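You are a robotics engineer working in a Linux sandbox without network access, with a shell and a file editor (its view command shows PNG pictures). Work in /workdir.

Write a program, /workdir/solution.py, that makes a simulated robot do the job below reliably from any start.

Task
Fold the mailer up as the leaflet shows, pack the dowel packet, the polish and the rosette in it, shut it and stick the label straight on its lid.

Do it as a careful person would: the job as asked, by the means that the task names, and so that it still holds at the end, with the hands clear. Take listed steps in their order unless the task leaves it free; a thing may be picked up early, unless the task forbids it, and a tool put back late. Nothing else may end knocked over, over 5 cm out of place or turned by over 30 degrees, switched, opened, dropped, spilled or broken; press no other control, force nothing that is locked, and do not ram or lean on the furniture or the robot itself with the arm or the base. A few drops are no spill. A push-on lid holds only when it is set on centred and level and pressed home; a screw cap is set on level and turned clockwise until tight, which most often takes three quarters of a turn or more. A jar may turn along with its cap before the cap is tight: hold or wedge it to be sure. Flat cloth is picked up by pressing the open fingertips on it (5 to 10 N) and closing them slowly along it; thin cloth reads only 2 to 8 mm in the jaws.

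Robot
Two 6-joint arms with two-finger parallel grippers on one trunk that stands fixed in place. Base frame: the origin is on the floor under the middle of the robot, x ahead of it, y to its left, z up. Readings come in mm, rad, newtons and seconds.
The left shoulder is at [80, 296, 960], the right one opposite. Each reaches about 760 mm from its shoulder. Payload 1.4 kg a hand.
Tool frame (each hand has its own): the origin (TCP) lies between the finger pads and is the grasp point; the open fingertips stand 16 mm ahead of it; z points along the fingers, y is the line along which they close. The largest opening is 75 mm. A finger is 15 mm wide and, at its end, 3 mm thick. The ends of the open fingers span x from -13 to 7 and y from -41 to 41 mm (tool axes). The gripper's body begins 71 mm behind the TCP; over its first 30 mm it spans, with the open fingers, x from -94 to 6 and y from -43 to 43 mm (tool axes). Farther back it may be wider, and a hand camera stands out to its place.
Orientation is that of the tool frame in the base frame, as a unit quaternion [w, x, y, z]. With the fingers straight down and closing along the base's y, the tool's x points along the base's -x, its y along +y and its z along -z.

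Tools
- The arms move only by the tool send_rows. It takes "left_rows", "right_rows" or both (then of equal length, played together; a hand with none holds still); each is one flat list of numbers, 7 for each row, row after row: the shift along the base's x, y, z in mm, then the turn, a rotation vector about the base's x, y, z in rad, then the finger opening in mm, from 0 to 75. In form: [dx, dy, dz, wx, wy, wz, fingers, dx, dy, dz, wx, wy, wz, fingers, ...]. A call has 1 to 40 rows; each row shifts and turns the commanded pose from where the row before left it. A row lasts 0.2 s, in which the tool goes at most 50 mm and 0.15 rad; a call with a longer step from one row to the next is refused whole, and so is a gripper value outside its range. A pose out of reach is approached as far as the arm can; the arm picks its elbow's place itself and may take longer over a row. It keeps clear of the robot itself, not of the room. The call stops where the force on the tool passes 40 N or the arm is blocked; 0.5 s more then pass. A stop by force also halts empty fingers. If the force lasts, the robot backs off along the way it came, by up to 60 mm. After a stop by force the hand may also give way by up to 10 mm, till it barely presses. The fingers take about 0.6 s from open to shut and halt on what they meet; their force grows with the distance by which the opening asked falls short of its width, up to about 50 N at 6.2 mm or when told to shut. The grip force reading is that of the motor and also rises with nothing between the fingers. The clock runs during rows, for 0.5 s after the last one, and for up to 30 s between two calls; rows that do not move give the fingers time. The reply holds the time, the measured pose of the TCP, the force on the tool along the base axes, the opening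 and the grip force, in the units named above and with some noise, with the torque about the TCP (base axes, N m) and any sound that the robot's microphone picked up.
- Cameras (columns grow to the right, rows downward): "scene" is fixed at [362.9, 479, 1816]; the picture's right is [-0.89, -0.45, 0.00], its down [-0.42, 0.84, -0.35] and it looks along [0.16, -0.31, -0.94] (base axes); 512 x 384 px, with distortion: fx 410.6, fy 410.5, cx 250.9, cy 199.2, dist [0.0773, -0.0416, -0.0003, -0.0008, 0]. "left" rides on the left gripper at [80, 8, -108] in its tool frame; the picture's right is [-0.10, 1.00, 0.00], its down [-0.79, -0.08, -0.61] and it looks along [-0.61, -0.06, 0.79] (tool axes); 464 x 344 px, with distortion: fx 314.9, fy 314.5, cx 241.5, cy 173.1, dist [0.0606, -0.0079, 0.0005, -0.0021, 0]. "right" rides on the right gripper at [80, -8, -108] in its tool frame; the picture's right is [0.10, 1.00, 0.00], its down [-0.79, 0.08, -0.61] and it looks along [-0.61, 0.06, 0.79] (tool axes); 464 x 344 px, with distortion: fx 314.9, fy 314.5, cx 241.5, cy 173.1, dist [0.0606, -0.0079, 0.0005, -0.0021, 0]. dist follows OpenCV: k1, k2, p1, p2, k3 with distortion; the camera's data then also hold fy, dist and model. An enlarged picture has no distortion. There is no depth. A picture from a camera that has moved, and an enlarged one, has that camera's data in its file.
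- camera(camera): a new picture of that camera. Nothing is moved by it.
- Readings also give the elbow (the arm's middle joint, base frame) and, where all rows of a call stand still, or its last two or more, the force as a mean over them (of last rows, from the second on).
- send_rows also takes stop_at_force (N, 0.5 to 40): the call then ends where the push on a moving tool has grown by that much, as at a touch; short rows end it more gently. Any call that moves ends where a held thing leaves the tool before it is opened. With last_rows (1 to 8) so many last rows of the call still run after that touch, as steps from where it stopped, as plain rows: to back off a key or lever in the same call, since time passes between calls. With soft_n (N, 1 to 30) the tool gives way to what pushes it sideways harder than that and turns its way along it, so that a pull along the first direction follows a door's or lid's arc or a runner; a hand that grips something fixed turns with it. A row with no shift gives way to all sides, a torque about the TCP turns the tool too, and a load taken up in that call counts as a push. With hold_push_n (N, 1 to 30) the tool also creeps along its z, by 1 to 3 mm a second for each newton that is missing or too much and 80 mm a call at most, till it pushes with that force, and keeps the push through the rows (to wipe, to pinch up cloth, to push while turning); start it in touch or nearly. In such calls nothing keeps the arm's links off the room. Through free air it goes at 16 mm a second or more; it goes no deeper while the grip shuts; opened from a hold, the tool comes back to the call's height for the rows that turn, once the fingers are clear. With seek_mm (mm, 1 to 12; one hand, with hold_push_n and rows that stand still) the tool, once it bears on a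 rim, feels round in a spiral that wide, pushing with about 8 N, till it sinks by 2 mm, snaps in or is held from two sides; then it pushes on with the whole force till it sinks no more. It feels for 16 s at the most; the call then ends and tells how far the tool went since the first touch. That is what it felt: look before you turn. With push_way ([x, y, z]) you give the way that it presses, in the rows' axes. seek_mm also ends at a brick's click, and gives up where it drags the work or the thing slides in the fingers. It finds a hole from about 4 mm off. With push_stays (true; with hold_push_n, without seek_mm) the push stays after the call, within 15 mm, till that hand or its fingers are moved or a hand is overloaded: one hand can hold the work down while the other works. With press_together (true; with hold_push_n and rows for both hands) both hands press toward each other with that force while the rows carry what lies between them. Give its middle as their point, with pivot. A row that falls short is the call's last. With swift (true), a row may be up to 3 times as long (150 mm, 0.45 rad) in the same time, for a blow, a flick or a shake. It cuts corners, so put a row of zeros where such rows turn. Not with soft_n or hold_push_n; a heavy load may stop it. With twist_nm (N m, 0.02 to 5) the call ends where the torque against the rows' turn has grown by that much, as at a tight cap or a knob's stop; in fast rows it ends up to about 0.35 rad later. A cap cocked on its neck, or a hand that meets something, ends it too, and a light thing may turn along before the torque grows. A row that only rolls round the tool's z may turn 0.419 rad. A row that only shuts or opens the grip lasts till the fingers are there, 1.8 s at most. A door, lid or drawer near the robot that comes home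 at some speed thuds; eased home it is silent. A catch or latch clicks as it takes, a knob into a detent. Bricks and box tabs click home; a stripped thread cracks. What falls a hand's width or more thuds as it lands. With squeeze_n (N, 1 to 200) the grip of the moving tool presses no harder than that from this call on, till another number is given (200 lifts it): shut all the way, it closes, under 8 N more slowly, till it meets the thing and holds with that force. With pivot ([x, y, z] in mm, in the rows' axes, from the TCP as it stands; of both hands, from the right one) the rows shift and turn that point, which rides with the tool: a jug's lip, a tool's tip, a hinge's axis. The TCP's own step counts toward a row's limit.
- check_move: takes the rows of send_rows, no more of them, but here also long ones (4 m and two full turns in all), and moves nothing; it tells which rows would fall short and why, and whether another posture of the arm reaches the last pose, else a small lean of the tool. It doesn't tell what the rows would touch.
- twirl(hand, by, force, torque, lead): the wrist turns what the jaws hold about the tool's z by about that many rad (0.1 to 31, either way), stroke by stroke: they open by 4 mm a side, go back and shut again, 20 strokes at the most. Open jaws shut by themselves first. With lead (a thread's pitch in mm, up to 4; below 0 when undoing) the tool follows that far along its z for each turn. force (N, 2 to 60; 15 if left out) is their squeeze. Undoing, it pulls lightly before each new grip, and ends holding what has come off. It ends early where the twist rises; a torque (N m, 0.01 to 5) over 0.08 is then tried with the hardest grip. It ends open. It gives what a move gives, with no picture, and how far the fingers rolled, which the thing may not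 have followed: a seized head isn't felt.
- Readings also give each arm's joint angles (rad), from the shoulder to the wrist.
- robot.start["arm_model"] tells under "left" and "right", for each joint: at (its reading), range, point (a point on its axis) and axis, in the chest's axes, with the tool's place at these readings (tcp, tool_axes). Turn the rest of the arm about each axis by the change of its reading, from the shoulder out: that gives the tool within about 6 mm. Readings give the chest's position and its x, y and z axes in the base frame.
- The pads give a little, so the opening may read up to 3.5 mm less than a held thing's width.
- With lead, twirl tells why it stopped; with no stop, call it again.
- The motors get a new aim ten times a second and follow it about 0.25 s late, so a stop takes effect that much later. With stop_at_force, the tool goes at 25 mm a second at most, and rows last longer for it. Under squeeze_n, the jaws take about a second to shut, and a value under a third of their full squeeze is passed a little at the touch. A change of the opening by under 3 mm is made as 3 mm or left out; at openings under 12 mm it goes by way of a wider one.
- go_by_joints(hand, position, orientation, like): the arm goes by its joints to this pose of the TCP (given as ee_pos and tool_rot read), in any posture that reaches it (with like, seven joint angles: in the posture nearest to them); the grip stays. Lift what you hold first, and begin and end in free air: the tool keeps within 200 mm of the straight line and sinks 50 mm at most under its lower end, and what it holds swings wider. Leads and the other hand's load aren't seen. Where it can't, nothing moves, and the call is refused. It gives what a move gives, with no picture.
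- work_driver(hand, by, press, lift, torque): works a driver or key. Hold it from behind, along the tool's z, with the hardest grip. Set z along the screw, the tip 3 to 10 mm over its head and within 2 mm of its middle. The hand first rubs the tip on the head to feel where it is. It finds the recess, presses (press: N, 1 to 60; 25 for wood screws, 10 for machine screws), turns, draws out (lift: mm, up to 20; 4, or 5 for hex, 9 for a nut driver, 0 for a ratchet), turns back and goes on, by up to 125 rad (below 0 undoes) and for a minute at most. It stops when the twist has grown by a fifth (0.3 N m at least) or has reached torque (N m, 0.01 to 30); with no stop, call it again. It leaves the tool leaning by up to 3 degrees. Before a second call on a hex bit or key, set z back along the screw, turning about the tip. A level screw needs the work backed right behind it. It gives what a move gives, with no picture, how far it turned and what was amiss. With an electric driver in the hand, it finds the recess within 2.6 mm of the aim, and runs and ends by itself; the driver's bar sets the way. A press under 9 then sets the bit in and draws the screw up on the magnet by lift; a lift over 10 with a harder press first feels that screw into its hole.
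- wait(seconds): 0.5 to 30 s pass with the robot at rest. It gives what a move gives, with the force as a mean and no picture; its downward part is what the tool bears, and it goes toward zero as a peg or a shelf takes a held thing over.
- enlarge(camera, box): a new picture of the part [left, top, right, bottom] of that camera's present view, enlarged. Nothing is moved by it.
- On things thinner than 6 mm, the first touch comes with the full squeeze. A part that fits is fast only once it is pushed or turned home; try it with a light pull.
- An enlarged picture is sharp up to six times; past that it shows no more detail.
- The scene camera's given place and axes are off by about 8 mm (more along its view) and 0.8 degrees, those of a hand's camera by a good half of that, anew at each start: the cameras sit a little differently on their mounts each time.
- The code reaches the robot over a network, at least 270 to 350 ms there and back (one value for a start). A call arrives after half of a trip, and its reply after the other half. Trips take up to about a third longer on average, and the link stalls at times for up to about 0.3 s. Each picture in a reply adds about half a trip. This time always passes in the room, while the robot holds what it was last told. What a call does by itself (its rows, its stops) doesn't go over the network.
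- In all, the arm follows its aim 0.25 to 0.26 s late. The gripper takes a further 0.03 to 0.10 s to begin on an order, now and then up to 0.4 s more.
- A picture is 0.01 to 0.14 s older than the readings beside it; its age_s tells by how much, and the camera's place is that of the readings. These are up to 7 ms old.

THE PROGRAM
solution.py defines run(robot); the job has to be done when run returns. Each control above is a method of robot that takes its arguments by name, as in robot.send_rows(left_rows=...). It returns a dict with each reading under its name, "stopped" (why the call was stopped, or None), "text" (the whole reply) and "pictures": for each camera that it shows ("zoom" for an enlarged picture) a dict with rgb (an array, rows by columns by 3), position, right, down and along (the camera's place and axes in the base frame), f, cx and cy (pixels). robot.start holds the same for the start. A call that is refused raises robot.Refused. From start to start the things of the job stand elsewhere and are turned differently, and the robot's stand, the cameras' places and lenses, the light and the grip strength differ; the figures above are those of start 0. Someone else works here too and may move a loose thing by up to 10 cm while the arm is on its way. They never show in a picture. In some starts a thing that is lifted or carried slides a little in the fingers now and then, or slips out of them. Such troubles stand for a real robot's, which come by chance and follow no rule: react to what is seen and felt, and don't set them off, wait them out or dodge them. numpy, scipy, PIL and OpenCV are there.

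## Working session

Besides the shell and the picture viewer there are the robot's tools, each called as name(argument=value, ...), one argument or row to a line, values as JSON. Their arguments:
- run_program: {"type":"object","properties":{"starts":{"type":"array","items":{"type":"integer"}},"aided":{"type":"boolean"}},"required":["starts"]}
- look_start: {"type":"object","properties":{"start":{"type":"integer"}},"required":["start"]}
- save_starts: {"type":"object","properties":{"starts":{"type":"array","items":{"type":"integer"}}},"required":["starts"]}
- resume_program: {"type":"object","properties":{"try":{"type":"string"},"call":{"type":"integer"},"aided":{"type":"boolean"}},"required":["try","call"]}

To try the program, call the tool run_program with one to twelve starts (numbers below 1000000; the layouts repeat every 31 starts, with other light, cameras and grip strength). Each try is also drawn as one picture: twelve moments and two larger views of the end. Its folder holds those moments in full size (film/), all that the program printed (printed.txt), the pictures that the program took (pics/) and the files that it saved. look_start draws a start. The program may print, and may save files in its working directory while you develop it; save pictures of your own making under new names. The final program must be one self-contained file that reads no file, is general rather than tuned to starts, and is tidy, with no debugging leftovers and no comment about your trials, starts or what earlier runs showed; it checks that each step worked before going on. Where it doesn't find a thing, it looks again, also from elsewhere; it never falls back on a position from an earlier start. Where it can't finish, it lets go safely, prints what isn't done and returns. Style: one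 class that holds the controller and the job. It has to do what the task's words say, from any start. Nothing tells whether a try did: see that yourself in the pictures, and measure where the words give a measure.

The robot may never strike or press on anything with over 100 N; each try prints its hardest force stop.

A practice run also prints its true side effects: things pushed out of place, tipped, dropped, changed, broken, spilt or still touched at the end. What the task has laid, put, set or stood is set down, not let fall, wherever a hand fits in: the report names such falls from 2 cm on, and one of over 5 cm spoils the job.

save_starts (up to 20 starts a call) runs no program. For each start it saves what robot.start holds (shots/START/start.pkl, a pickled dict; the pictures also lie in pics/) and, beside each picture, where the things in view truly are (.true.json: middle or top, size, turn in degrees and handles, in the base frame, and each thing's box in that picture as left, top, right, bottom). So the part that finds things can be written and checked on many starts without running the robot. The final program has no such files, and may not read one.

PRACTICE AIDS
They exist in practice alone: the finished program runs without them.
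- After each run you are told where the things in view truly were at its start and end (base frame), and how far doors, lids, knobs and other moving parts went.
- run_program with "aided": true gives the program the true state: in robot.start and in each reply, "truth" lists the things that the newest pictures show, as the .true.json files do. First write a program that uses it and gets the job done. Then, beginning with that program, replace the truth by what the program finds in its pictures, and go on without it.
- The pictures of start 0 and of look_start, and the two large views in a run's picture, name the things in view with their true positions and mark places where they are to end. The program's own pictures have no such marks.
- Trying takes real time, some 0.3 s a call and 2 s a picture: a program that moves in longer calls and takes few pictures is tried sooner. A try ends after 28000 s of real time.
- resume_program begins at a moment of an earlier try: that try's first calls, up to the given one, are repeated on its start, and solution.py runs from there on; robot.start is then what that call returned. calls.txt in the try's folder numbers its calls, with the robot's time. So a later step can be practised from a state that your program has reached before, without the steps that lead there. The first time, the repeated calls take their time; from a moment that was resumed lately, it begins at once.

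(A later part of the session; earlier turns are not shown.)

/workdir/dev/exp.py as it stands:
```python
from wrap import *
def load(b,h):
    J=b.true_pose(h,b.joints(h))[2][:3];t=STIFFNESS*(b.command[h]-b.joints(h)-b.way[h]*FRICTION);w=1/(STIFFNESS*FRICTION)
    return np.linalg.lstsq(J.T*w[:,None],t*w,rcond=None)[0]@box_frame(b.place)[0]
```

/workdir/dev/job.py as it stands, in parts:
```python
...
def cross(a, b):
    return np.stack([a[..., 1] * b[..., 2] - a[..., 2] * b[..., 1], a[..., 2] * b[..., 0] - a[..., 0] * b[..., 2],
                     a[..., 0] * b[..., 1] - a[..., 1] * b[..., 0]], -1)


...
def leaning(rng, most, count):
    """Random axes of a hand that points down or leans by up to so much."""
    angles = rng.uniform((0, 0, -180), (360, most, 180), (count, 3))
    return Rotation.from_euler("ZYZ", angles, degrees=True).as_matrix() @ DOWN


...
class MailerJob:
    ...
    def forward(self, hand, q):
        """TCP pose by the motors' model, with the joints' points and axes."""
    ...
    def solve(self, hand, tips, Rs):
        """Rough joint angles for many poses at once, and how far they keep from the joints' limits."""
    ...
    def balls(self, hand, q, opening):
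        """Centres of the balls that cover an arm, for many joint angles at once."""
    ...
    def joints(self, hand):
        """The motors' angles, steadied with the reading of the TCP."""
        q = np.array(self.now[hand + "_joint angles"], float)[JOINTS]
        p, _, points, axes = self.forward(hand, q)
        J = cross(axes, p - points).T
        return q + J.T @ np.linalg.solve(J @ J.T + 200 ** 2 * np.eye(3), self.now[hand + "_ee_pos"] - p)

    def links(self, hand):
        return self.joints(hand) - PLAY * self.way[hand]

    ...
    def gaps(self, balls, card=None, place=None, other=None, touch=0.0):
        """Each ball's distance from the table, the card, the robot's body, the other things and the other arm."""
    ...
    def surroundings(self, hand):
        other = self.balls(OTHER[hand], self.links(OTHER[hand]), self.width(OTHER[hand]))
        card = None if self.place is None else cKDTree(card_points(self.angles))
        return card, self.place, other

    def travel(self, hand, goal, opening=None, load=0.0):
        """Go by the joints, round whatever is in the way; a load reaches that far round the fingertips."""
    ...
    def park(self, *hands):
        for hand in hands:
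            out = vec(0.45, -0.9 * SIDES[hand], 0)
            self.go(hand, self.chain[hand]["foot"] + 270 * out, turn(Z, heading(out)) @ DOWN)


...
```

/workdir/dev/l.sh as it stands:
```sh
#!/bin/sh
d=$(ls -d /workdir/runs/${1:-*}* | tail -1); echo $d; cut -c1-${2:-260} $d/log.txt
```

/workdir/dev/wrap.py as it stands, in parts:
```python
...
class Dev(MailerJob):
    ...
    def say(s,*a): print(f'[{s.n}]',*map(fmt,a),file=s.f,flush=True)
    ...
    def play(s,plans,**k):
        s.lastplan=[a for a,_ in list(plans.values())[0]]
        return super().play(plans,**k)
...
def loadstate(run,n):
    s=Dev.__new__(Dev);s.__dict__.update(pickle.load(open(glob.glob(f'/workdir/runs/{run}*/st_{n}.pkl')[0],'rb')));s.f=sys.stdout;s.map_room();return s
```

View /workdir/pics/leaf.png

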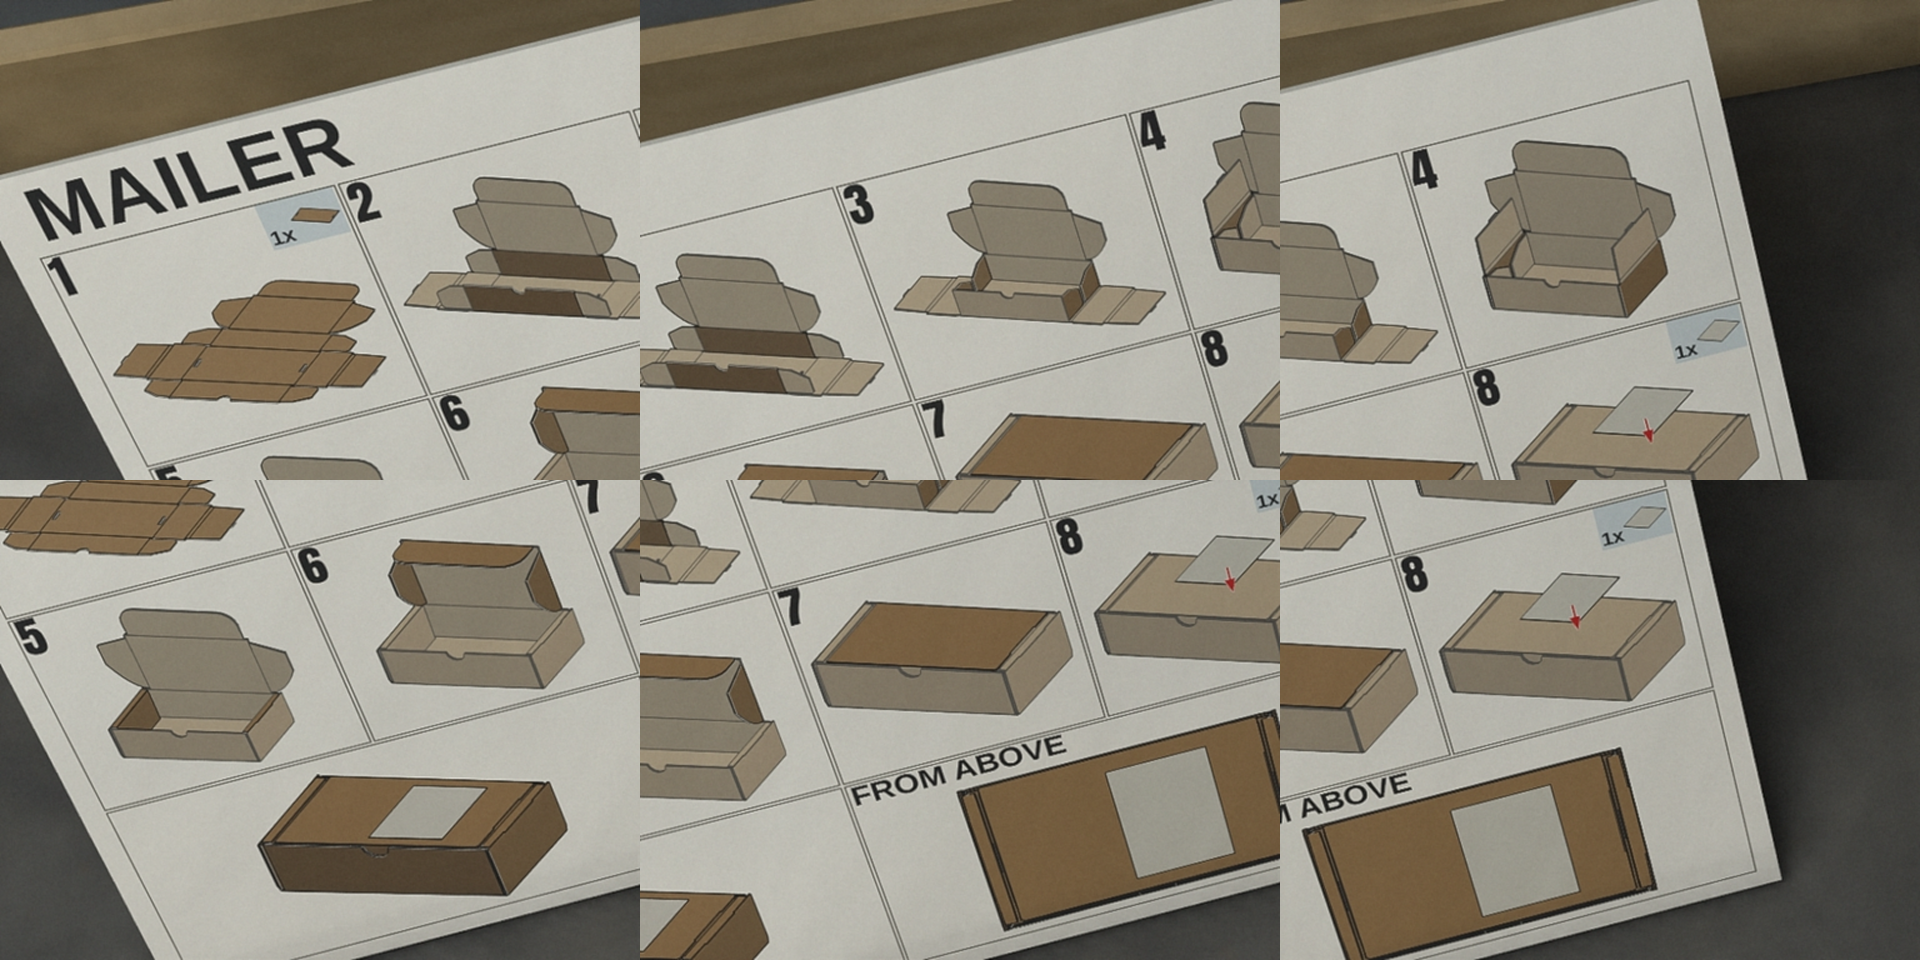

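```bash
cd /workdir/dev; cat > /tmp/a1.py <<'E'
import sys; sys.path.insert(0,'/workdir/dev')
from exp import *
b=loadstate('039',157)
D=pickle.load(open(glob.glob('/workdir/runs/041*/D.pkl')[0],'rb'))
np.set_printoptions(precision=2,suppress=True,linewidth=200)
for h in ['right']:
  prev=None
  for i,(tag,d) in enumerate(D):
    c,q,qr,F,Mo=d[h];p,R,pts,ax=b.forward(h,q);J=np.vstack([cross(ax,p-pts).T/1000,ax.T]);t=-J.T@np.r_[F,Mo]
    if prev is not None and (8<i<27 or 44<i<60 or i>80): print(i,tag,'dq',np.degrees(q-prev),'lag',np.degrees(c-q),'F-lag',np.degrees(t*1000/STIFFNESS), 'diff',np.degrees(c-q-t*1000/STIFFNESS))
    prev=q
E
python3 /tmp/a1.py
```

```text
9 a dq [ 0.34 -0.02 -0.41  0.4   0.38  0.29] lag [ 0.25  0.89 -1.3   0.99  0.98  0.74] F-lag [-0.27 -0.13 -0.4  -2.47  0.87  0.11] diff [ 0.52  1.02 -0.89  3.45  0.12  0.63]
10 a dq [ 0.25  0.02 -0.06 -0.01  0.25  0.28] lag [ 0.31  1.18 -1.54  1.3   1.04  0.76] F-lag [ 0.15 -0.16 -0.34 -1.89 -0.35  0.28] diff [ 0.16  1.34 -1.2   3.19  1.38  0.48]
11 a dq [ 0.42  0.01 -0.3   0.45  0.45  0.51] lag [ 0.19  1.47 -1.54  1.15  0.88  0.55] F-lag [-0.21 -0.22 -0.62 -3.73  0.42  0.3 ] diff [ 0.4   1.68 -0.92  4.89  0.47  0.25]
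12 a dq [ 0.17  0.28 -0.23  0.23 -0.    0.29] lag [ 0.32  1.49 -1.61  1.22  1.18  0.55] F-lag [-0.01 -0.15 -0.6  -3.84  0.01  0.49] diff [ 0.33  1.64 -1.01  5.06  1.18  0.06]
13 a dq [ 0.41  0.02  0.01 -0.01  0.4   0.  ] lag [ 0.21  1.77 -1.92  1.53  1.08  0.85] F-lag [-0.2  -0.03 -0.36 -2.66  0.49  0.29] diff [ 0.41  1.8  -1.56  4.19  0.6   0.56]
14 a dq [ 0.22  0.36 -0.21  0.34  0.52  0.51] lag [ 0.29  1.71 -2.01  1.49  0.87  0.64] F-lag [ 0.17 -0.13 -0.48 -3.03 -0.57  0.6 ] diff [ 0.12  1.84 -1.52  4.52  1.44  0.04]
15 a dq [ 0.22  0.57 -0.69  0.48  0.1   0.29] lag [ 0.37  1.44 -1.62  1.31  1.07  0.65] F-lag [-0.05 -0.38 -0.63 -3.02 -0.05  0.23] diff [ 0.42  1.83 -0.99  4.34  1.12  0.42]
16 a dq [ 0.53  0.06 -0.16  0.22  0.39  0.12] lag [ 0.14  1.68 -1.76  1.39  0.97  0.83] F-lag [-0.16  0.08 -0.39 -3.55  0.42  0.42] diff [ 0.3   1.6  -1.37  4.95  0.55  0.42]
17 a dq [ 0.23  0.44 -0.55  0.45  0.31  0.4 ] lag [ 0.22  1.54 -1.51  1.24  0.96  0.74] F-lag [ 0.17 -0.17 -0.64 -4.15 -0.62  0.6 ] diff [ 0.05  1.71 -0.87  5.39  1.58  0.14]
18 a dq [ 0.14  0.5  -0.61  0.43  0.22  0.29] lag [ 0.38  1.34 -1.2   1.11  1.04  0.75] F-lag [-0.03 -0.12 -0.41 -2.68  0.16  0.42] diff [ 0.41  1.46 -0.79  3.79  0.88  0.33]
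19 a dq [0.23 0.02 0.08 0.07 0.19 0.4 ] lag [ 0.44  1.62 -1.58  1.34  1.15  0.65] F-lag [-0.07 -0.2  -0.52 -3.08  0.14  0.34] diff [ 0.51  1.82 -1.06  4.42  1.01  0.31]
20 a dq [ 0.6   0.66 -0.64  0.59  0.6   0.11] lag [ 0.15  1.26 -1.24  1.05  0.85  0.84] F-lag [-0.18 -0.48 -0.68 -3.03  0.44  0.42] diff [ 0.33  1.74 -0.56  4.08  0.41  0.41]
21 a dq [ 0.21  0.05 -0.11  0.15  0.41  0.29] lag [ 0.23  1.51 -1.44  1.21  0.74  0.85] F-lag [ 0.18 -0.2  -0.51 -2.97 -0.69  0.48] diff [ 0.06  1.71 -0.93  4.18  1.43  0.36]
22 a dq [ 0.34  0.75 -0.94  0.57  0.08  0.4 ] lag [ 0.19  1.06 -0.8   0.93  0.97  0.75] F-lag [ 0.27 -0.44 -0.68 -3.32 -0.83  0.41] diff [-0.08  1.5  -0.11  4.25  1.79  0.34]
23 a dq [ 0.03  0.17 -0.1   0.42 -0.01  0.23] lag [ 0.46  1.19 -1.    0.81  1.28  0.82] F-lag [-0.07 -0.24 -0.56 -3.22  0.22  0.35] diff [ 0.53  1.43 -0.44  4.03  1.06  0.46]
24 a dq [ 0.45  0.17 -0.05  0.04  0.4   0.4 ] lag [ 0.31  1.32 -1.25  1.07  1.17  0.72] F-lag [ 0.23 -0.4  -0.68 -3.42 -0.78  0.62] diff [ 0.08  1.72 -0.57  4.49  1.95  0.1 ]
25 a dq [ 0.32  0.18 -0.02  0.07  0.35  0.4 ] lag [ 0.29  1.44 -1.54  1.3   1.12  0.62] F-lag [ 0.08 -0.09 -0.38 -2.54 -0.03  0.1 ] diff [ 0.21  1.53 -1.16  3.84  1.15  0.52]
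26 a dq [ 0.31  0.31 -0.43  0.18  0.39  0.06] lag [ 0.28  1.43 -1.4   1.42  1.03  0.86] F-lag [-0.01 -0.17 -0.48 -3.06 -0.13  0.49] diff [ 0.28  1.6  -0.92  4.48  1.16  0.37]
45 a dq [-0.43 -0.78  0.5  -0.49 -0.5  -0.29] lag [-0.49 -1.94  0.49 -0.6  -0.43 -0.77] F-lag [ 0.23  0.21  0.7   4.46 -0.58 -0.4 ] diff [-0.72 -2.15 -0.2  -5.06  0.15 -0.37]
46 a dq [-0.08 -0.09  0.11 -0.09 -0.1  -0.23] lag [-0.71 -2.16  0.69 -0.81 -0.63 -0.84] F-lag [-0.05  0.11  0.37  2.29  0.18 -0.32] diff [-0.67 -2.27  0.32 -3.11 -0.8  -0.52]
47 a dq [-0.32 -0.4   0.39 -0.41 -0.07  0.  ] lag [-0.7  -2.06  0.6  -0.71 -0.86 -1.14] F-lag [ 0.18  0.14  0.55  3.58 -0.5  -0.3 ] diff [-0.88 -2.2   0.04 -4.29 -0.36 -0.85]
48 a dq [-0.53 -0.05  0.1  -0.22 -0.6  -0.47] lag [-0.47 -2.31  0.8  -0.79 -0.55 -0.98] F-lag [-0.1   0.11  0.49  3.27  0.38 -0.17] diff [-0.37 -2.42  0.31 -4.06 -0.94 -0.81]
49 a dq [-0.03 -0.55  0.53 -0.44 -0.09 -0.22] lag [-0.73 -2.06  0.57 -0.65 -0.77 -1.06] F-lag [-0.15  0.19  0.65  3.96  0.59 -0.57] diff [-0.59 -2.25 -0.08 -4.61 -1.36 -0.49]
50 a dq [-0.23 -0.33  0.31 -0.46 -0.11 -0.29] lag [-0.8  -2.03  0.56 -0.49 -0.95 -1.07] F-lag [ 0.09  0.22  0.67  4.11 -0.25 -0.34] diff [-0.89 -2.25 -0.1  -4.6  -0.7  -0.73]
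51 a dq [-0.48 -0.09  0.1  -0.09 -0.62 -0.4 ] lag [-0.62 -2.24  0.76 -0.7  -0.63 -0.97] F-lag [-0.21  0.06  0.41  2.96  0.74 -0.64] diff [-0.42 -2.3   0.35 -3.66 -1.37 -0.32]
52 a dq [-0.29 -0.14 -0.06 -0.12 -0.2  -0.39] lag [-0.64 -2.4   1.12 -0.87 -0.73 -0.87] F-lag [ 0.01  0.35  0.71  3.8   0.13 -0.31] diff [-0.65 -2.76  0.41 -4.68 -0.86 -0.56]
53 a dq [-0.2  -0.35  0.2  -0.29 -0.27 -0.23] lag [-0.74 -2.35  1.22 -0.88 -0.76 -0.94] F-lag [-0.18  0.28  0.6   3.16  0.63 -0.39] diff [-0.56 -2.64  0.62 -4.04 -1.39 -0.55]
54 a dq [-0.35 -0.63  0.68 -0.46 -0.2  -0.41] lag [-0.69 -2.02  0.84 -0.72 -0.86 -0.83] F-lag [ 0.02  0.12  0.59  3.97 -0.12 -0.35] diff [-0.71 -2.14  0.25 -4.69 -0.73 -0.48]
55 a dq [-0.34 -0.08  0.07 -0.12 -0.42 -0.28] lag [-0.65 -2.24  1.07 -0.9  -0.73 -0.85] F-lag [-0.06  0.08  0.49  3.29  0.32 -0.48] diff [-0.59 -2.32  0.58 -4.19 -1.06 -0.37]
56 a dq [-0.35 -0.48  0.66 -0.54 -0.29 -0.39] lag [-0.6  -2.06  0.71 -0.66 -0.75 -0.76] F-lag [ 0.36 -0.12  0.32  2.99 -1.22 -0.07] diff [-0.96 -1.94  0.38 -3.66  0.48 -0.68]
57 a dq [-0.25 -0.32  0.2  -0.29 -0.24 -0.29] lag [-0.64 -2.05  0.81 -0.67 -0.8  -0.77] F-lag [-0.09  0.06  0.49  3.38  0.22 -0.49] diff [-0.55 -2.1   0.32 -4.05 -1.02 -0.28]
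58 a dq [-0.35 -0.38  0.51 -0.3  -0.55 -0.29] lag [-0.59 -1.96  0.59 -0.67 -0.56 -0.78] F-lag [ 0.12  0.36  0.72  3.9  -0.2  -0.32] diff [-0.71 -2.32 -0.13 -4.57 -0.36 -0.46]
59 a dq [-0.26 -0.01  0.03 -0.08 -0.24 -0.23] lag [-0.64 -2.25  0.87 -0.89 -0.62 -0.85] F-lag [ 0.06  0.19  0.53  3.19 -0.21 -0.45] diff [-0.7  -2.44  0.33 -4.08 -0.41 -0.4 ]
81 b1 dq [ 6.33  6.17 -5.57  5.1   5.43  5.33] lag [-0.12  1.06 -1.35  1.71  1.65  1.41] F-lag [-0.22 -0.2  -0.55 -3.28  0.26  0.49] diff [ 0.1   1.26 -0.79  4.99  1.39  0.92]
82 w dq [ 0.1  -0.02 -0.04  0.6   0.86  0.75] lag [-0.22  1.08 -1.3   1.12  0.78  0.66] F-lag [-0.11 -0.09 -0.4  -2.74  0.3   0.27] diff [-0.11  1.18 -0.9   3.86  0.48  0.39]
83 w dq [-0.    0.02 -0.09  0.02  0.   -0.  ] lag [-0.22  1.07 -1.21  1.1   0.78  0.66] F-lag [-0.16 -0.05 -0.4  -3.    0.46  0.26] diff [-0.06  1.12 -0.81  4.1   0.32  0.4 ]
84 b1 dq [-5.68 -2.8   4.   -3.51 -3.66 -3.49] lag [-0.54 -2.13  0.79 -1.39 -1.55 -1.84] F-lag [ 0.4   0.31  0.65  3.52 -0.72 -0.37] diff [-0.94 -2.45  0.14 -4.9  -0.84 -1.47]
85 w dq [-0.12 -0.39  0.32 -1.   -1.03 -0.81] lag [-0.43 -1.74  0.46 -0.39 -0.52 -1.04] F-lag [ 0.06  0.3   0.52  2.51 -0.26 -0.38] diff [-0.48 -2.04 -0.06 -2.9  -0.26 -0.66]
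86 w dq [-0.   -0.04  0.08 -0.01 -0.    0.  ] lag [-0.42 -1.7   0.39 -0.38 -0.52 -1.04] F-lag [ 0.09  0.3   0.6   3.14 -0.22 -0.47] diff [-0.52 -2.   -0.21 -3.52 -0.3  -0.57]
87 b2 dq [ 5.54  3.24 -4.39  4.24  4.11  4.01] lag [ 0.04  1.06 -1.22  1.38  1.37  0.95] F-lag [ 0.17 -0.38 -0.61 -3.05 -0.73  0.65] diff [-0.13  1.44 -0.61  4.43  2.1   0.29]
88 w dq [ 0.05  0.03 -0.18  0.37  0.72  0.4 ] lag [-0.01  1.04 -1.04  1.01  0.65  0.55] F-lag [ 0.15 -0.35 -0.66 -3.41 -0.54  0.63] diff [-0.16  1.39 -0.38  4.42  1.19 -0.08]
89 w dq [ 0.01 -0.01 -0.02 -0.02 -0.01  0.  ] lag [-0.02  1.04 -1.02  1.03  0.65  0.55] F-lag [-0.04 -0.36 -0.72 -4.    0.12  0.39] diff [ 0.03  1.41 -0.3   5.02  0.53  0.16]
90 b2 dq [-5.42 -2.9   3.58 -3.78 -4.19 -4.07] lag [-0.6  -2.06  1.39 -1.2  -1.15 -1.38] F-lag [ 0.3   0.3   0.62  3.35 -0.74 -0.24] diff [-0.9  -2.35  0.77 -4.54 -0.41 -1.14]
91 w dq [ 0.01 -0.02  0.18 -0.32 -0.29 -0.34] lag [-0.61 -2.04  1.21 -0.87 -0.86 -1.04] F-lag [ 0.03  0.17  0.58  3.66 -0.13 -0.38] diff [-0.65 -2.2   0.64 -4.53 -0.73 -0.66]
92 w dq [-0.04 -0.01  0.01  0.02 -0.1  -0.  ] lag [-0.58 -2.03  1.2  -0.89 -0.76 -1.04] F-lag [ 0.06  0.4   0.77  4.    0.22 -0.71] diff [-0.63 -2.43  0.43 -4.89 -0.98 -0.33]
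93 b5 dq [ 5.34  2.8  -3.71  4.03  4.29  4.3 ] lag [ 0.09  1.18 -1.08  1.08  0.95  0.66] F-lag [ 0.18 -0.2  -0.45 -2.54 -0.64  0.5 ] diff [-0.1   1.38 -0.63  3.62  1.59  0.17]
94 w dq [-0.01 -0.   -0.    0.17  0.18  0.23] lag [ 0.1   1.18 -1.08  0.91  0.77  0.44] F-lag [-0.03 -0.21 -0.63 -3.95 -0.03  0.62] diff [ 0.13  1.39 -0.45  4.86  0.8  -0.18]
95 w dq [ 0.02  0.01 -0.05 -0.   -0.01  0.  ] lag [ 0.07  1.17 -1.03  0.91  0.78  0.43] F-lag [ 0.01 -0.36 -0.7  -3.86  0.14  0.41] diff [ 0.06  1.53 -0.32  4.77  0.64  0.03]
96 b5 dq [-5.13 -2.5   3.52 -4.   -4.29 -4.53] lag [-0.8  -2.33  1.45 -1.09 -0.94 -1.04] F-lag [-0.41  0.31  0.6   3.17  1.41 -0.7 ] diff [-0.39 -2.64  0.85 -4.26 -2.35 -0.33]
97 w dq [-0.11 -0.03  0.03 -0.01 -0.4  -0.06] lag [-0.69 -2.3   1.42 -1.09 -0.53 -0.98] F-lag [-0.06  0.19  0.58  3.55  0.14 -0.5 ] diff [-0.63 -2.49  0.84 -4.63 -0.67 -0.48]
98 w dq [-0.05 -0.05  0.05  0.01 -0.02  0.  ] lag [-0.63 -2.24  1.37 -1.1  -0.51 -0.98] F-lag [-0.17  0.06  0.5   3.65  0.52 -0.51] diff [-0.46 -2.31  0.87 -4.75 -1.03 -0.47]
99 b10 dq [ 5.04  2.4  -3.4   3.94  4.43  4.18] lag [ 0.32  1.36 -1.23  0.97  1.06  0.84] F-lag [ 0.03 -0.13 -0.58 -4.03 -0.16  0.54] diff [ 0.3   1.49 -0.64  5.    1.21  0.29]
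100 w dq [ 0.05  0.19 -0.2   0.17  0.21  0.12] lag [ 0.27  1.17 -1.02  0.8   0.85  0.72] F-lag [ 0.2  -0.09 -0.31 -1.96 -0.39  0.62] diff [ 0.07  1.26 -0.71  2.76  1.24  0.1 ]
101 w dq [ 0.05  0.03 -0.09  0.    0.03 -0.01] lag [ 0.22  1.14 -0.93  0.8   0.82  0.72] F-lag [-0.1  -0.44 -0.72 -3.49  0.02  0.53] diff [ 0.32  1.58 -0.21  4.29  0.8   0.2 ]
102 b10 dq [-5.23 -2.79  4.29 -4.43 -4.52 -4.3 ] lag [-0.55 -2.07  0.78 -0.77 -0.66 -0.98] F-lag [ 0.17  0.13  0.6   4.04 -0.39 -0.38] diff [-0.72 -2.2   0.18 -4.82 -0.27 -0.6 ]
103 w dq [-0.03 -0.01  0.   -0.11 -0.13 -0.11] lag [-0.52 -2.06  0.78 -0.67 -0.53 -0.87] F-lag [-0.06  0.31  0.82  4.99  0.4  -0.51] diff [-0.46 -2.37 -0.05 -5.65 -0.93 -0.35]
104 w dq [-0.02 -0.05  0.07 -0.01  0.    0.  ] lag [-0.5  -2.01  0.7  -0.65 -0.53 -0.87] F-lag [-0.09  0.28  0.46  2.07  0.24 -0.35] diff [-0.42 -2.29  0.24 -2.73 -0.77 -0.52]
```

```bash
cd /workdir; cat > solution.py <<'E'
import sys; sys.path.insert(0,'/workdir/dev')
from exp import *
def run(robot):
    b=Dev(robot,('039',157));D=[]
    try:
        for h in SIDES:
            b.park(OTHER[h])
            rng=np.random.default_rng(3)
            Rs=leaning(rng,80,3000);tips=rng.uniform((200,-300,790),(750,450,1000),(3000,3))
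            q,sl=b.solve(h,tips,Rs);k=np.flatnonzero(sl>.25)
            k=k[b.gaps(b.balls(h,q[k],0),*b.surroundings(h)).min(1)>75][:36];k=list(k)
            while k:
                i=min(k,key=lambda i:np.abs(q[i]-b.aim[h]).max());k.remove(i)
                try: b.travel(h,q[i],0)
                except Failure as e: b.say(e);continue
                s=rng.choice([-1,1],6);s[2]=-s[1] if rng.random()<.7 else s[1]
                for n,d in enumerate((1,-1,1)):
                    c0=b.command[h];c1=q[i]+np.radians(2.8)*s*d
                    q0=b.joints(h)
                    b.play({h:[(c0+(c1-c0)*u,0) for u in (.33,.66,1,1,1,1)]})
                    D.append((h,n,b.command[h].copy(),b.joints(h),q0,b.now[h+'_ee_pos']))
                b.aim[h]=b.links(h)
        pickle.dump(D,open('D.pkl','wb'))
    except Exception: b.say(traceback.format_exc())
E
```

```text
(no output)
```

resume_program(
  try="039_start20",
  call=157,
  aided=true,
)

```text
start 20: the program ran to its end; ended at 1103 s after 291 calls; force stops 0; side effects: none; picture: runs/042_start20/film.png
truly, at the start (base frame, mm): mailer middle [453.0, 93.0, 741.0], turned -108.0 degrees; dowel packet middle [427.0, -198.0, 750.0], turned 113.0 degrees; mailer inside top [456.0, 92.0, 743.0], turned -108.0 degrees; polish middle [323.0, -365.0, 749.0], turned -75.0 degrees; rosette middle [418.0, -281.0, 749.0], turned 3.0 degrees; label middle [587.0, -159.0, 815.0], turned -59.0 degrees; mailer right front ear middle [346.0, 10.0, 741.0], turned to -0.0 degrees (shut 90.0, open 0.0); mailer front wall middle [378.0, 117.0, 741.0], turned to 0.0 degrees (shut 90.0, open 0.0); mailer right outer wall middle [416.0, -21.0, 741.0], turned to -0.0 degrees (shut 90.0, open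 0.0); mailer right wall top middle [407.0, -49.0, 741.0], turned to -0.0 degrees (shut 90.0, open 0.0); mailer right inner wall middle [398.0, -77.0, 741.0], turned to 0.0 degrees (shut 90.0, open 0.0); mailer left front ear middle [413.0, 224.0, 741.0], turned to -0.0 degrees (shut 90.0, open 0.0); mailer right back ear middle [492.0, -37.0, 741.0], turned to 0.0 degrees (shut 90.0, open 0.0); mailer back wall middle [527.0, 70.0, 741.0], turned to -0.0 degrees (shut 90.0, open 0.0); mailer left outer wall middle [489.0, 208.0, 741.0], turned to -0.0 degrees (shut 90.0, open 0.0); label feeder middle [624.0, -137.0, 777.0], turned -59.0 degrees
truly, at the end (base frame, mm): mailer middle [474.0, 80.0, 742.0], turned -20.0 degrees; dowel packet middle [427.0, -198.0, 750.0], turned 113.0 degrees; mailer inside top [475.0, 84.0, 743.0], turned -20.0 degrees; polish middle [323.0, -365.0, 749.0], turned -75.0 degrees; rosette middle [418.0, -281.0, 749.0], turned 3.0 degrees; label middle [587.0, -159.0, 815.0], turned -59.0 degrees; mailer front wall middle [447.0, 8.0, 742.0], turned to -0.0 degrees (shut 90.0, open 0.0); mailer right front ear middle [553.0, -30.0, 742.0], turned to 0.1 degrees (shut 90.0, open 0.0); mailer left front ear middle [342.0, 48.0, 742.0], turned to 0.1 degrees (shut 90.0, open 0.0); label feeder middle [624.0, -137.0, 777.0], turned -59.0 degrees; mailer right outer wall middle [587.0, 39.0, 742.0], turned to -0.0 degrees (shut 90.0, open 0.0); mailer right wall top middle [615.0, 28.0, 742.0], turned to 0.0 degrees (shut 90.0, open 0.0); mailer left outer wall middle [361.0, 122.0, 742.0], turned to -0.0 degrees (shut 90.0, open 0.0); mailer right inner wall middle [642.0, 18.0, 742.0], turned to 0.0 degrees (shut 90.0, open 0.0); mailer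 back wall middle [501.0, 154.0, 742.0], turned to -0.0 degrees (shut 90.0, open 0.0); mailer left wall top middle [333.0, 132.0, 742.0], turned to 0.0 degrees (shut 90.0, open 0.0)
truly, parts that move: mailer right front ear turns from 90 (shut) to 0 (open) degrees: -0 at the start, -0 to 0.1 on the way, 0.1 at the end; mailer front wall turns from 90 (shut) to 0 (open) degrees: 0 at the start, 0 to 0 on the way, -0 at the end; mailer right outer wall turns from 90 (shut) to 0 (open) degrees: -0 at the start, -0 to -0 on the way, -0 at the end; mailer right wall top turns from 90 (shut) to 0 (open) degrees: -0 at the start, -0 to -0 on the way, 0 at the end; mailer right inner wall turns from 90 (shut) to 0 (open) degrees: 0 at the start, 0 to 0 on the way, 0 at the end; mailer left front ear turns from 90 (shut) to 0 (open) degrees: -0 at the start, -0 to 0.1 on the way, 0.1 at the end; mailer right back ear turns from 90 (shut) to 0 (open) degrees: 0 at the start, 0 to 0.1 on the way, 0.1 at the end; mailer back wall turns from 90 (shut) to 0 (open) degrees: -0 at the start, -0 to -0 on the way, -0 at the end
```

```bash
cd /workdir/dev; sh l.sh; cat > /tmp/a1.py <<'E'
import sys; sys.path.insert(0,'/workdir/dev')
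from exp import *
b=loadstate('039',157)
D=pickle.load(open(glob.glob('/workdir/runs/042*/D.pkl')[0],'rb'))
np.set_printoptions(precision=2,suppress=True,linewidth=220)
for h in SIDES:
  d=[x for x in D if x[0]==h];C=[];W=[];L=[]
  for i in range(0,len(d),3):
    a,c=d[i+1],d[i+2];s=np.sign(c[2]-a[2]);la,lc=a[2]-a[3],c[2]-c[3]
    cen=(la+lc)/2;w=(lc-la)/2*s;q=(a[3]+c[3])/2
    p,R,pts,ax=b.forward(h,q);J=cross(ax,p-pts).T
    lever=p+R@vec(-40,0,-120)-pts[1:4];lev=(lever[:,0]*ax[1:4,1]-lever[:,1]*ax[1:4,0])
    C.append(cen);W.append(w);L.append(lev)
    if i%6==0: print(h[0],'lev',lev.round(),'c',np.degrees(cen),'w',np.degrees(w),'cart',(J@cen).round(1),np.degrees(ax.T@cen))
  C,W,L=np.degrees(C),np.degrees(W),np.array(L)
  print(h,'c',C.mean(0),C.std(0),'w',W.mean(0),W.std(0))
  print(np.corrcoef(np.c_[L,C,W].T)[:9,3:])
E
python3 /tmp/a1.py
```

```text
/workdir/runs/042_start20
l lev [280. 172. -51.] c [-0.04 -0.23 -0.01  0.15 -0.16 -0.03] w [0.29 1.15 0.82 0.7  0.94 0.76] cart [ 0.1 -0.3  1.3] [-0.06 -0.17  0.07]
l lev [209. 289.  48.] c [-0.14  0.23 -0.21 -0.12 -0.2  -0.04] w [0.62 0.61 1.17 0.78 0.7  0.65] cart [1.2 0.8 0.6] [-0.09 -0.18  0.02]
l lev [269. 263.  82.] c [ 0.12 -0.51  0.2   0.23 -0.03 -0.02] w [0.42 0.81 0.76 1.15 0.9  0.85] cart [-1.6 -0.4  1.3] [-0.03 -0.09 -0.16]
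l lev [399. 314.  79.] c [ 0.12 -0.12 -0.28 -0.    0.05  0.12] w [0.27 1.17 1.06 0.79 0.79 0.94] cart [ 1.  -1.5  2.8] [-0.22 -0.35  0.  ]
l lev [418. 307. 102.] c [ 0.11 -0.19 -0.18 -0.19 -0.13  0.05] w [0.24 1.12 0.9  0.84 0.85 0.99] cart [-0.3 -1.7  3.5] [-0.47 -0.27 -0.21]
l lev [291. 274.  22.] c [-0.12 -0.28 -0.01 -0.09 -0.13 -0.21] w [0.5  0.91 1.03 0.62 0.88 0.74] cart [0.4 0.6 1.6] [ 0.1  -0.46 -0.09]
l lev [289. 309.  56.] c [ 0.01 -0.3   0.2  -0.18  0.01 -0.2 ] w [0.31 0.95 1.34 0.95 1.07 1.05] cart [-0.2  0.1  0.8] [ 0.09 -0.3  -0.18]
l lev [352. 277.  25.] c [ 0.13 -0.33  0.18 -0.15 -0.1  -0.04] w [0.35 0.81 0.53 1.   0.79 0.74] cart [-0.5 -1.   1.3] [-0.15 -0.29 -0.19]
l lev [252. 247.  -1.] c [-0.04 -0.25  0.18 -0.14 -0.12 -0.14] w [0.33 0.89 0.64 0.51 0.86 0.65] cart [-0.3  0.   0.3] [-0.2  -0.19 -0.1 ]
l lev [369. 267.  16.] c [ 0.2   0.04  0.06 -0.32  0.3  -0.04] w [0.15 0.82 0.91 0.69 0.88 1.  ] cart [ 0.5 -1.1 -0.3] [ 0.1  -0.36 -0.2 ]
l lev [360. 268.  23.] c [ 0.12 -0.33  0.37 -0.47 -0.1   0.12] w [0.33 0.85 0.83 0.52 1.3  0.6 ] cart [-0.6 -1.   0.9] [-0.15 -0.34 -0.06]
l lev [262. 271.  69.] c [ 0.12 -0.13  0.14 -0.11 -0.09 -0.15] w [0.36 0.81 0.73 0.74 1.21 0.88] cart [-0.5 -0.9  0.2] [ 0.08 -0.22 -0.23]
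l lev [329. 260.  31.] c [-0.03 -0.13  0.22 -0.35  0.12 -0.11] w [0.25 0.85 0.94 0.54 0.91 0.97] cart [0.5 0.2 0.1] [-0.07 -0.25 -0.03]
l lev [233. 228. -11.] c [ 0.29  0.1  -0.23  0.23  0.33  0.32] w [0.34 0.59 0.88 0.69 1.38 0.65] cart [-0.5 -1.2  1.4] [-0.09 -0.38 -0.13]
l lev [254. 278.  45.] c [ 0.46 -0.26  0.52 -0.6   0.08  0.28] w [0.36 0.69 1.   0.56 0.89 0.79] cart [-2.  -1.4 -0.7] [-0.2  -0.17 -0.18]
l lev [320. 207. -13.] c [ 0.02 -0.34  0.49 -0.27  0.15 -0.17] w [0.3  1.   0.64 0.85 0.94 0.8 ] cart [-1.1  0.4  0.1] [ 0.13 -0.12 -0.21]
l lev [439. 333.  84.] c [ 0.   -0.38  0.74 -0.48 -0.03 -0.24] w [0.16 1.14 0.18 1.16 0.86 0.82] cart [-1.3  0.5 -0.4] [ 0.08 -0.17 -0.19]
l lev [211. 304.  73.] c [ 0.25 -0.28 -0.17  0.25 -0.11 -0.15] w [0.44 0.2  1.02 0.69 0.96 0.85] cart [ 0.4 -1.5  2. ] [ 0.07 -0.27 -0.42]
left c [ 0.06 -0.23  0.11 -0.1  -0.03 -0.05] [0.14 0.2  0.28 0.27 0.16 0.15] w [0.34 0.9  0.89 0.74 0.97 0.78] [0.11 0.22 0.23 0.17 0.15 0.13]
[[-0.07 -0.13  0.22 -0.37  0.01 -0.21 -0.67  0.66 -0.49  0.35 -0.13  0.19]
 [ 0.08  0.16 -0.14 -0.13 -0.16 -0.04 -0.07 -0.06 -0.06  0.43 -0.13  0.25]
 [ 0.12  0.06 -0.21  0.03 -0.16 -0.05 -0.06  0.01 -0.14  0.56  0.    0.28]
 [ 1.    0.    0.17 -0.13  0.52  0.71 -0.   -0.44 -0.08 -0.05  0.24  0.2 ]
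 [ 0.    1.   -0.56 -0.02  0.24  0.3  -0.15 -0.15  0.15 -0.06 -0.07  0.14]
 [ 0.17 -0.56  1.   -0.69  0.2  -0.14 -0.1   0.08 -0.48 -0.03 -0.09 -0.07]
 [-0.13 -0.02 -0.69  1.   -0.28  0.04  0.32 -0.17  0.41  0.11  0.33 -0.09]
 [ 0.52  0.24  0.2  -0.28  1.    0.44 -0.24 -0.1  -0.05 -0.05  0.16  0.18]
 [ 0.71  0.3  -0.14  0.04  0.44  1.    0.14 -0.3   0.19 -0.18  0.2   0.  ]]
r lev [341. 212.  -9.] c [-0.12 -0.47 -0.17  0.37 -0.04  0.05] w [0.28 1.28 0.99 1.02 1.16 0.6 ] cart [ 0.4 -0.7  3.4] [-0.05 -0.24 -0.16]
r lev [374. 250.   0.] c [-0.19 -0.33 -0.16  0.12  0.05 -0.08] w [0.26 1.17 0.92 0.89 0.66 0.71] cart [ 0.8 -1.3  2.6] [-0.01 -0.38 -0.12]
r lev [413. 312.  62.] c [-0.17 -0.59 -0.21  0.44 -0.05 -0.15] w [0.36 1.4  1.09 0.97 0.85 0.65] cart [ 0.6 -1.3  5.2] [ 0.3  -0.29 -0.02]
r lev [231. 258.   7.] c [-0.1  -0.12 -0.56  0.4   0.22 -0.12] w [0.35 0.92 1.21 0.94 0.72 0.71] cart [ 1.4 -0.4  2.8] [-0.04 -0.35 -0.  ]
r lev [389. 280.  37.] c [-0.08 -0.63  0.01 -0.37  0.09 -0.65] w [0.2  1.45 0.98 1.08 1.05 0.79] cart [ 0.7 -0.5  4.8] [ 0.19 -0.41  0.12]
r lev [460. 329.  89.] c [-0.12 -0.25 -0.06 -0.13  0.11 -0.02] w [0.09 1.44 1.04 1.18 0.76 0.85] cart [ 0.9 -1.4  3.2] [-0.03 -0.45 -0.19]
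r lev [319. 310.  87.] c [-0.15 -0.54  0.19 -0.13 -0.08 -0.34] w [0.47 0.84 1.11 1.3  0.72 0.65] cart [ 0.5 -1.1  2.8] [ 0.18 -0.3   0.09]
r lev [397. 292. 111.] c [-0.19 -0.39 -0.66  0.74 -0.35 -0.09] w [0.19 1.35 1.4  0.85 0.57 0.71] cart [ 1.9 -0.7  5.2] [ 0.03 -0.34  0.18]
r lev [270. 291.  84.] c [-0.31 -0.14 -0.08  0.24 -0.53 -0.28] w [0.27 1.03 0.65 1.05 0.65 0.77] cart [ 0.1 -0.8  1.4] [ 0.23 -0.14  0.22]
r lev [403. 244.   7.] c [-0.2  -0.24 -0.58  0.69 -0.2  -0.31] w [0.19 1.01 1.06 0.74 1.11 0.91] cart [ 1.7 -0.5  4.4] [ 0.33 -0.31 -0.05]
r lev [268. 190. -22.] c [-0.39 -0.13 -0.27 -0.    0.08 -0.29] w [0.3  0.78 1.15 1.05 0.95 0.82] cart [ 2.3 -1.   1.4] [ 0.13 -0.29 -0.1 ]
r lev [434. 250.   8.] c [-0.07 -0.42 -0.33  0.02  0.22 -0.23] w [0.18 1.08 1.42 1.04 0.95 0.85] cart [2.3 1.  4.7] [ 0.35 -0.57  0.11]
r lev [490. 304.  55.] c [-0.01 -0.15 -0.53  0.01  0.16 -0.07] w [0.09 1.55 0.93 0.82 0.73 0.79] cart [2.3 1.  4.5] [ 0.27 -0.61 -0.03]
r lev [295. 121. -66.] c [-0.15 -0.22 -0.54  0.34  0.01  0.03] w [0.16 1.3  0.7  1.13 0.91 0.74] cart [ 2.8 -0.1  2.1] [ 0.05 -0.39 -0.17]
r lev [350. 289.  42.] c [-0.28 -0.06 -0.53  0.04 -0.28 -0.19] w [0.17 1.25 1.25 0.65 0.83 0.91] cart [ 2.3 -1.3  3.6] [ 0.18 -0.56 -0.01]
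r lev [435. 337.  91.] c [-0.09 -0.13 -0.38  0.33 -0.12  0.04] w [0.2  1.51 1.42 0.79 0.82 0.74] cart [0.7 0.2 3.1] [ 0.2   0.01 -0.03]
r lev [199. 260.  25.] c [-0.19  0.18 -0.75  0.71 -0.09 -0.46] w [0.31 0.35 0.8  1.16 1.05 0.85] cart [ 1.2 -1.1  2.6] [-0.06 -0.21  0.11]
r lev [532. 317.  65.] c [-0.06 -0.04 -0.44 -0.11  0.04 -0.12] w [0.05 2.06 1.34 0.96 1.11 0.91] cart [ 1.6 -0.1  3.3] [ 0.12 -0.49 -0.02]
right c [-0.16 -0.28 -0.3   0.15 -0.02 -0.14] [0.13 0.22 0.28 0.3  0.18 0.22] w [0.21 1.22 1.01 0.99 0.85 0.8 ] [0.11 0.32 0.25 0.2  0.16 0.11]
[[ 0.51  0.    0.09 -0.33  0.13  0.27 -0.74  0.79  0.13 -0.11  0.05  0.08]
 [ 0.24  0.03  0.04 -0.11 -0.17  0.08 -0.2   0.22  0.32 -0.05 -0.12 -0.08]
 [ 0.14  0.02  0.07 -0.13 -0.33  0.16 -0.14  0.09  0.33  0.31 -0.31  0.07]
 [ 1.    0.19  0.04 -0.23  0.37  0.56 -0.47  0.25  0.14 -0.02  0.09 -0.15]
 [ 0.19  1.   -0.67  0.28 -0.13  0.27 -0.17 -0.08  0.07 -0.11  0.09  0.21]
 [ 0.04 -0.67  1.   -0.74  0.28 -0.12  0.03  0.09 -0.31  0.33 -0.14 -0.22]
 [-0.23  0.28 -0.74  1.   -0.42 -0.05  0.26 -0.3   0.16 -0.43  0.01 -0.02]
 [ 0.37 -0.13  0.28 -0.42  1.    0.03 -0.01  0.04 -0.19  0.12  0.1  -0.1 ]
 [ 0.56  0.27 -0.12 -0.05  0.03  1.   -0.32  0.09  0.24 -0.02 -0.15 -0.25]]
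```

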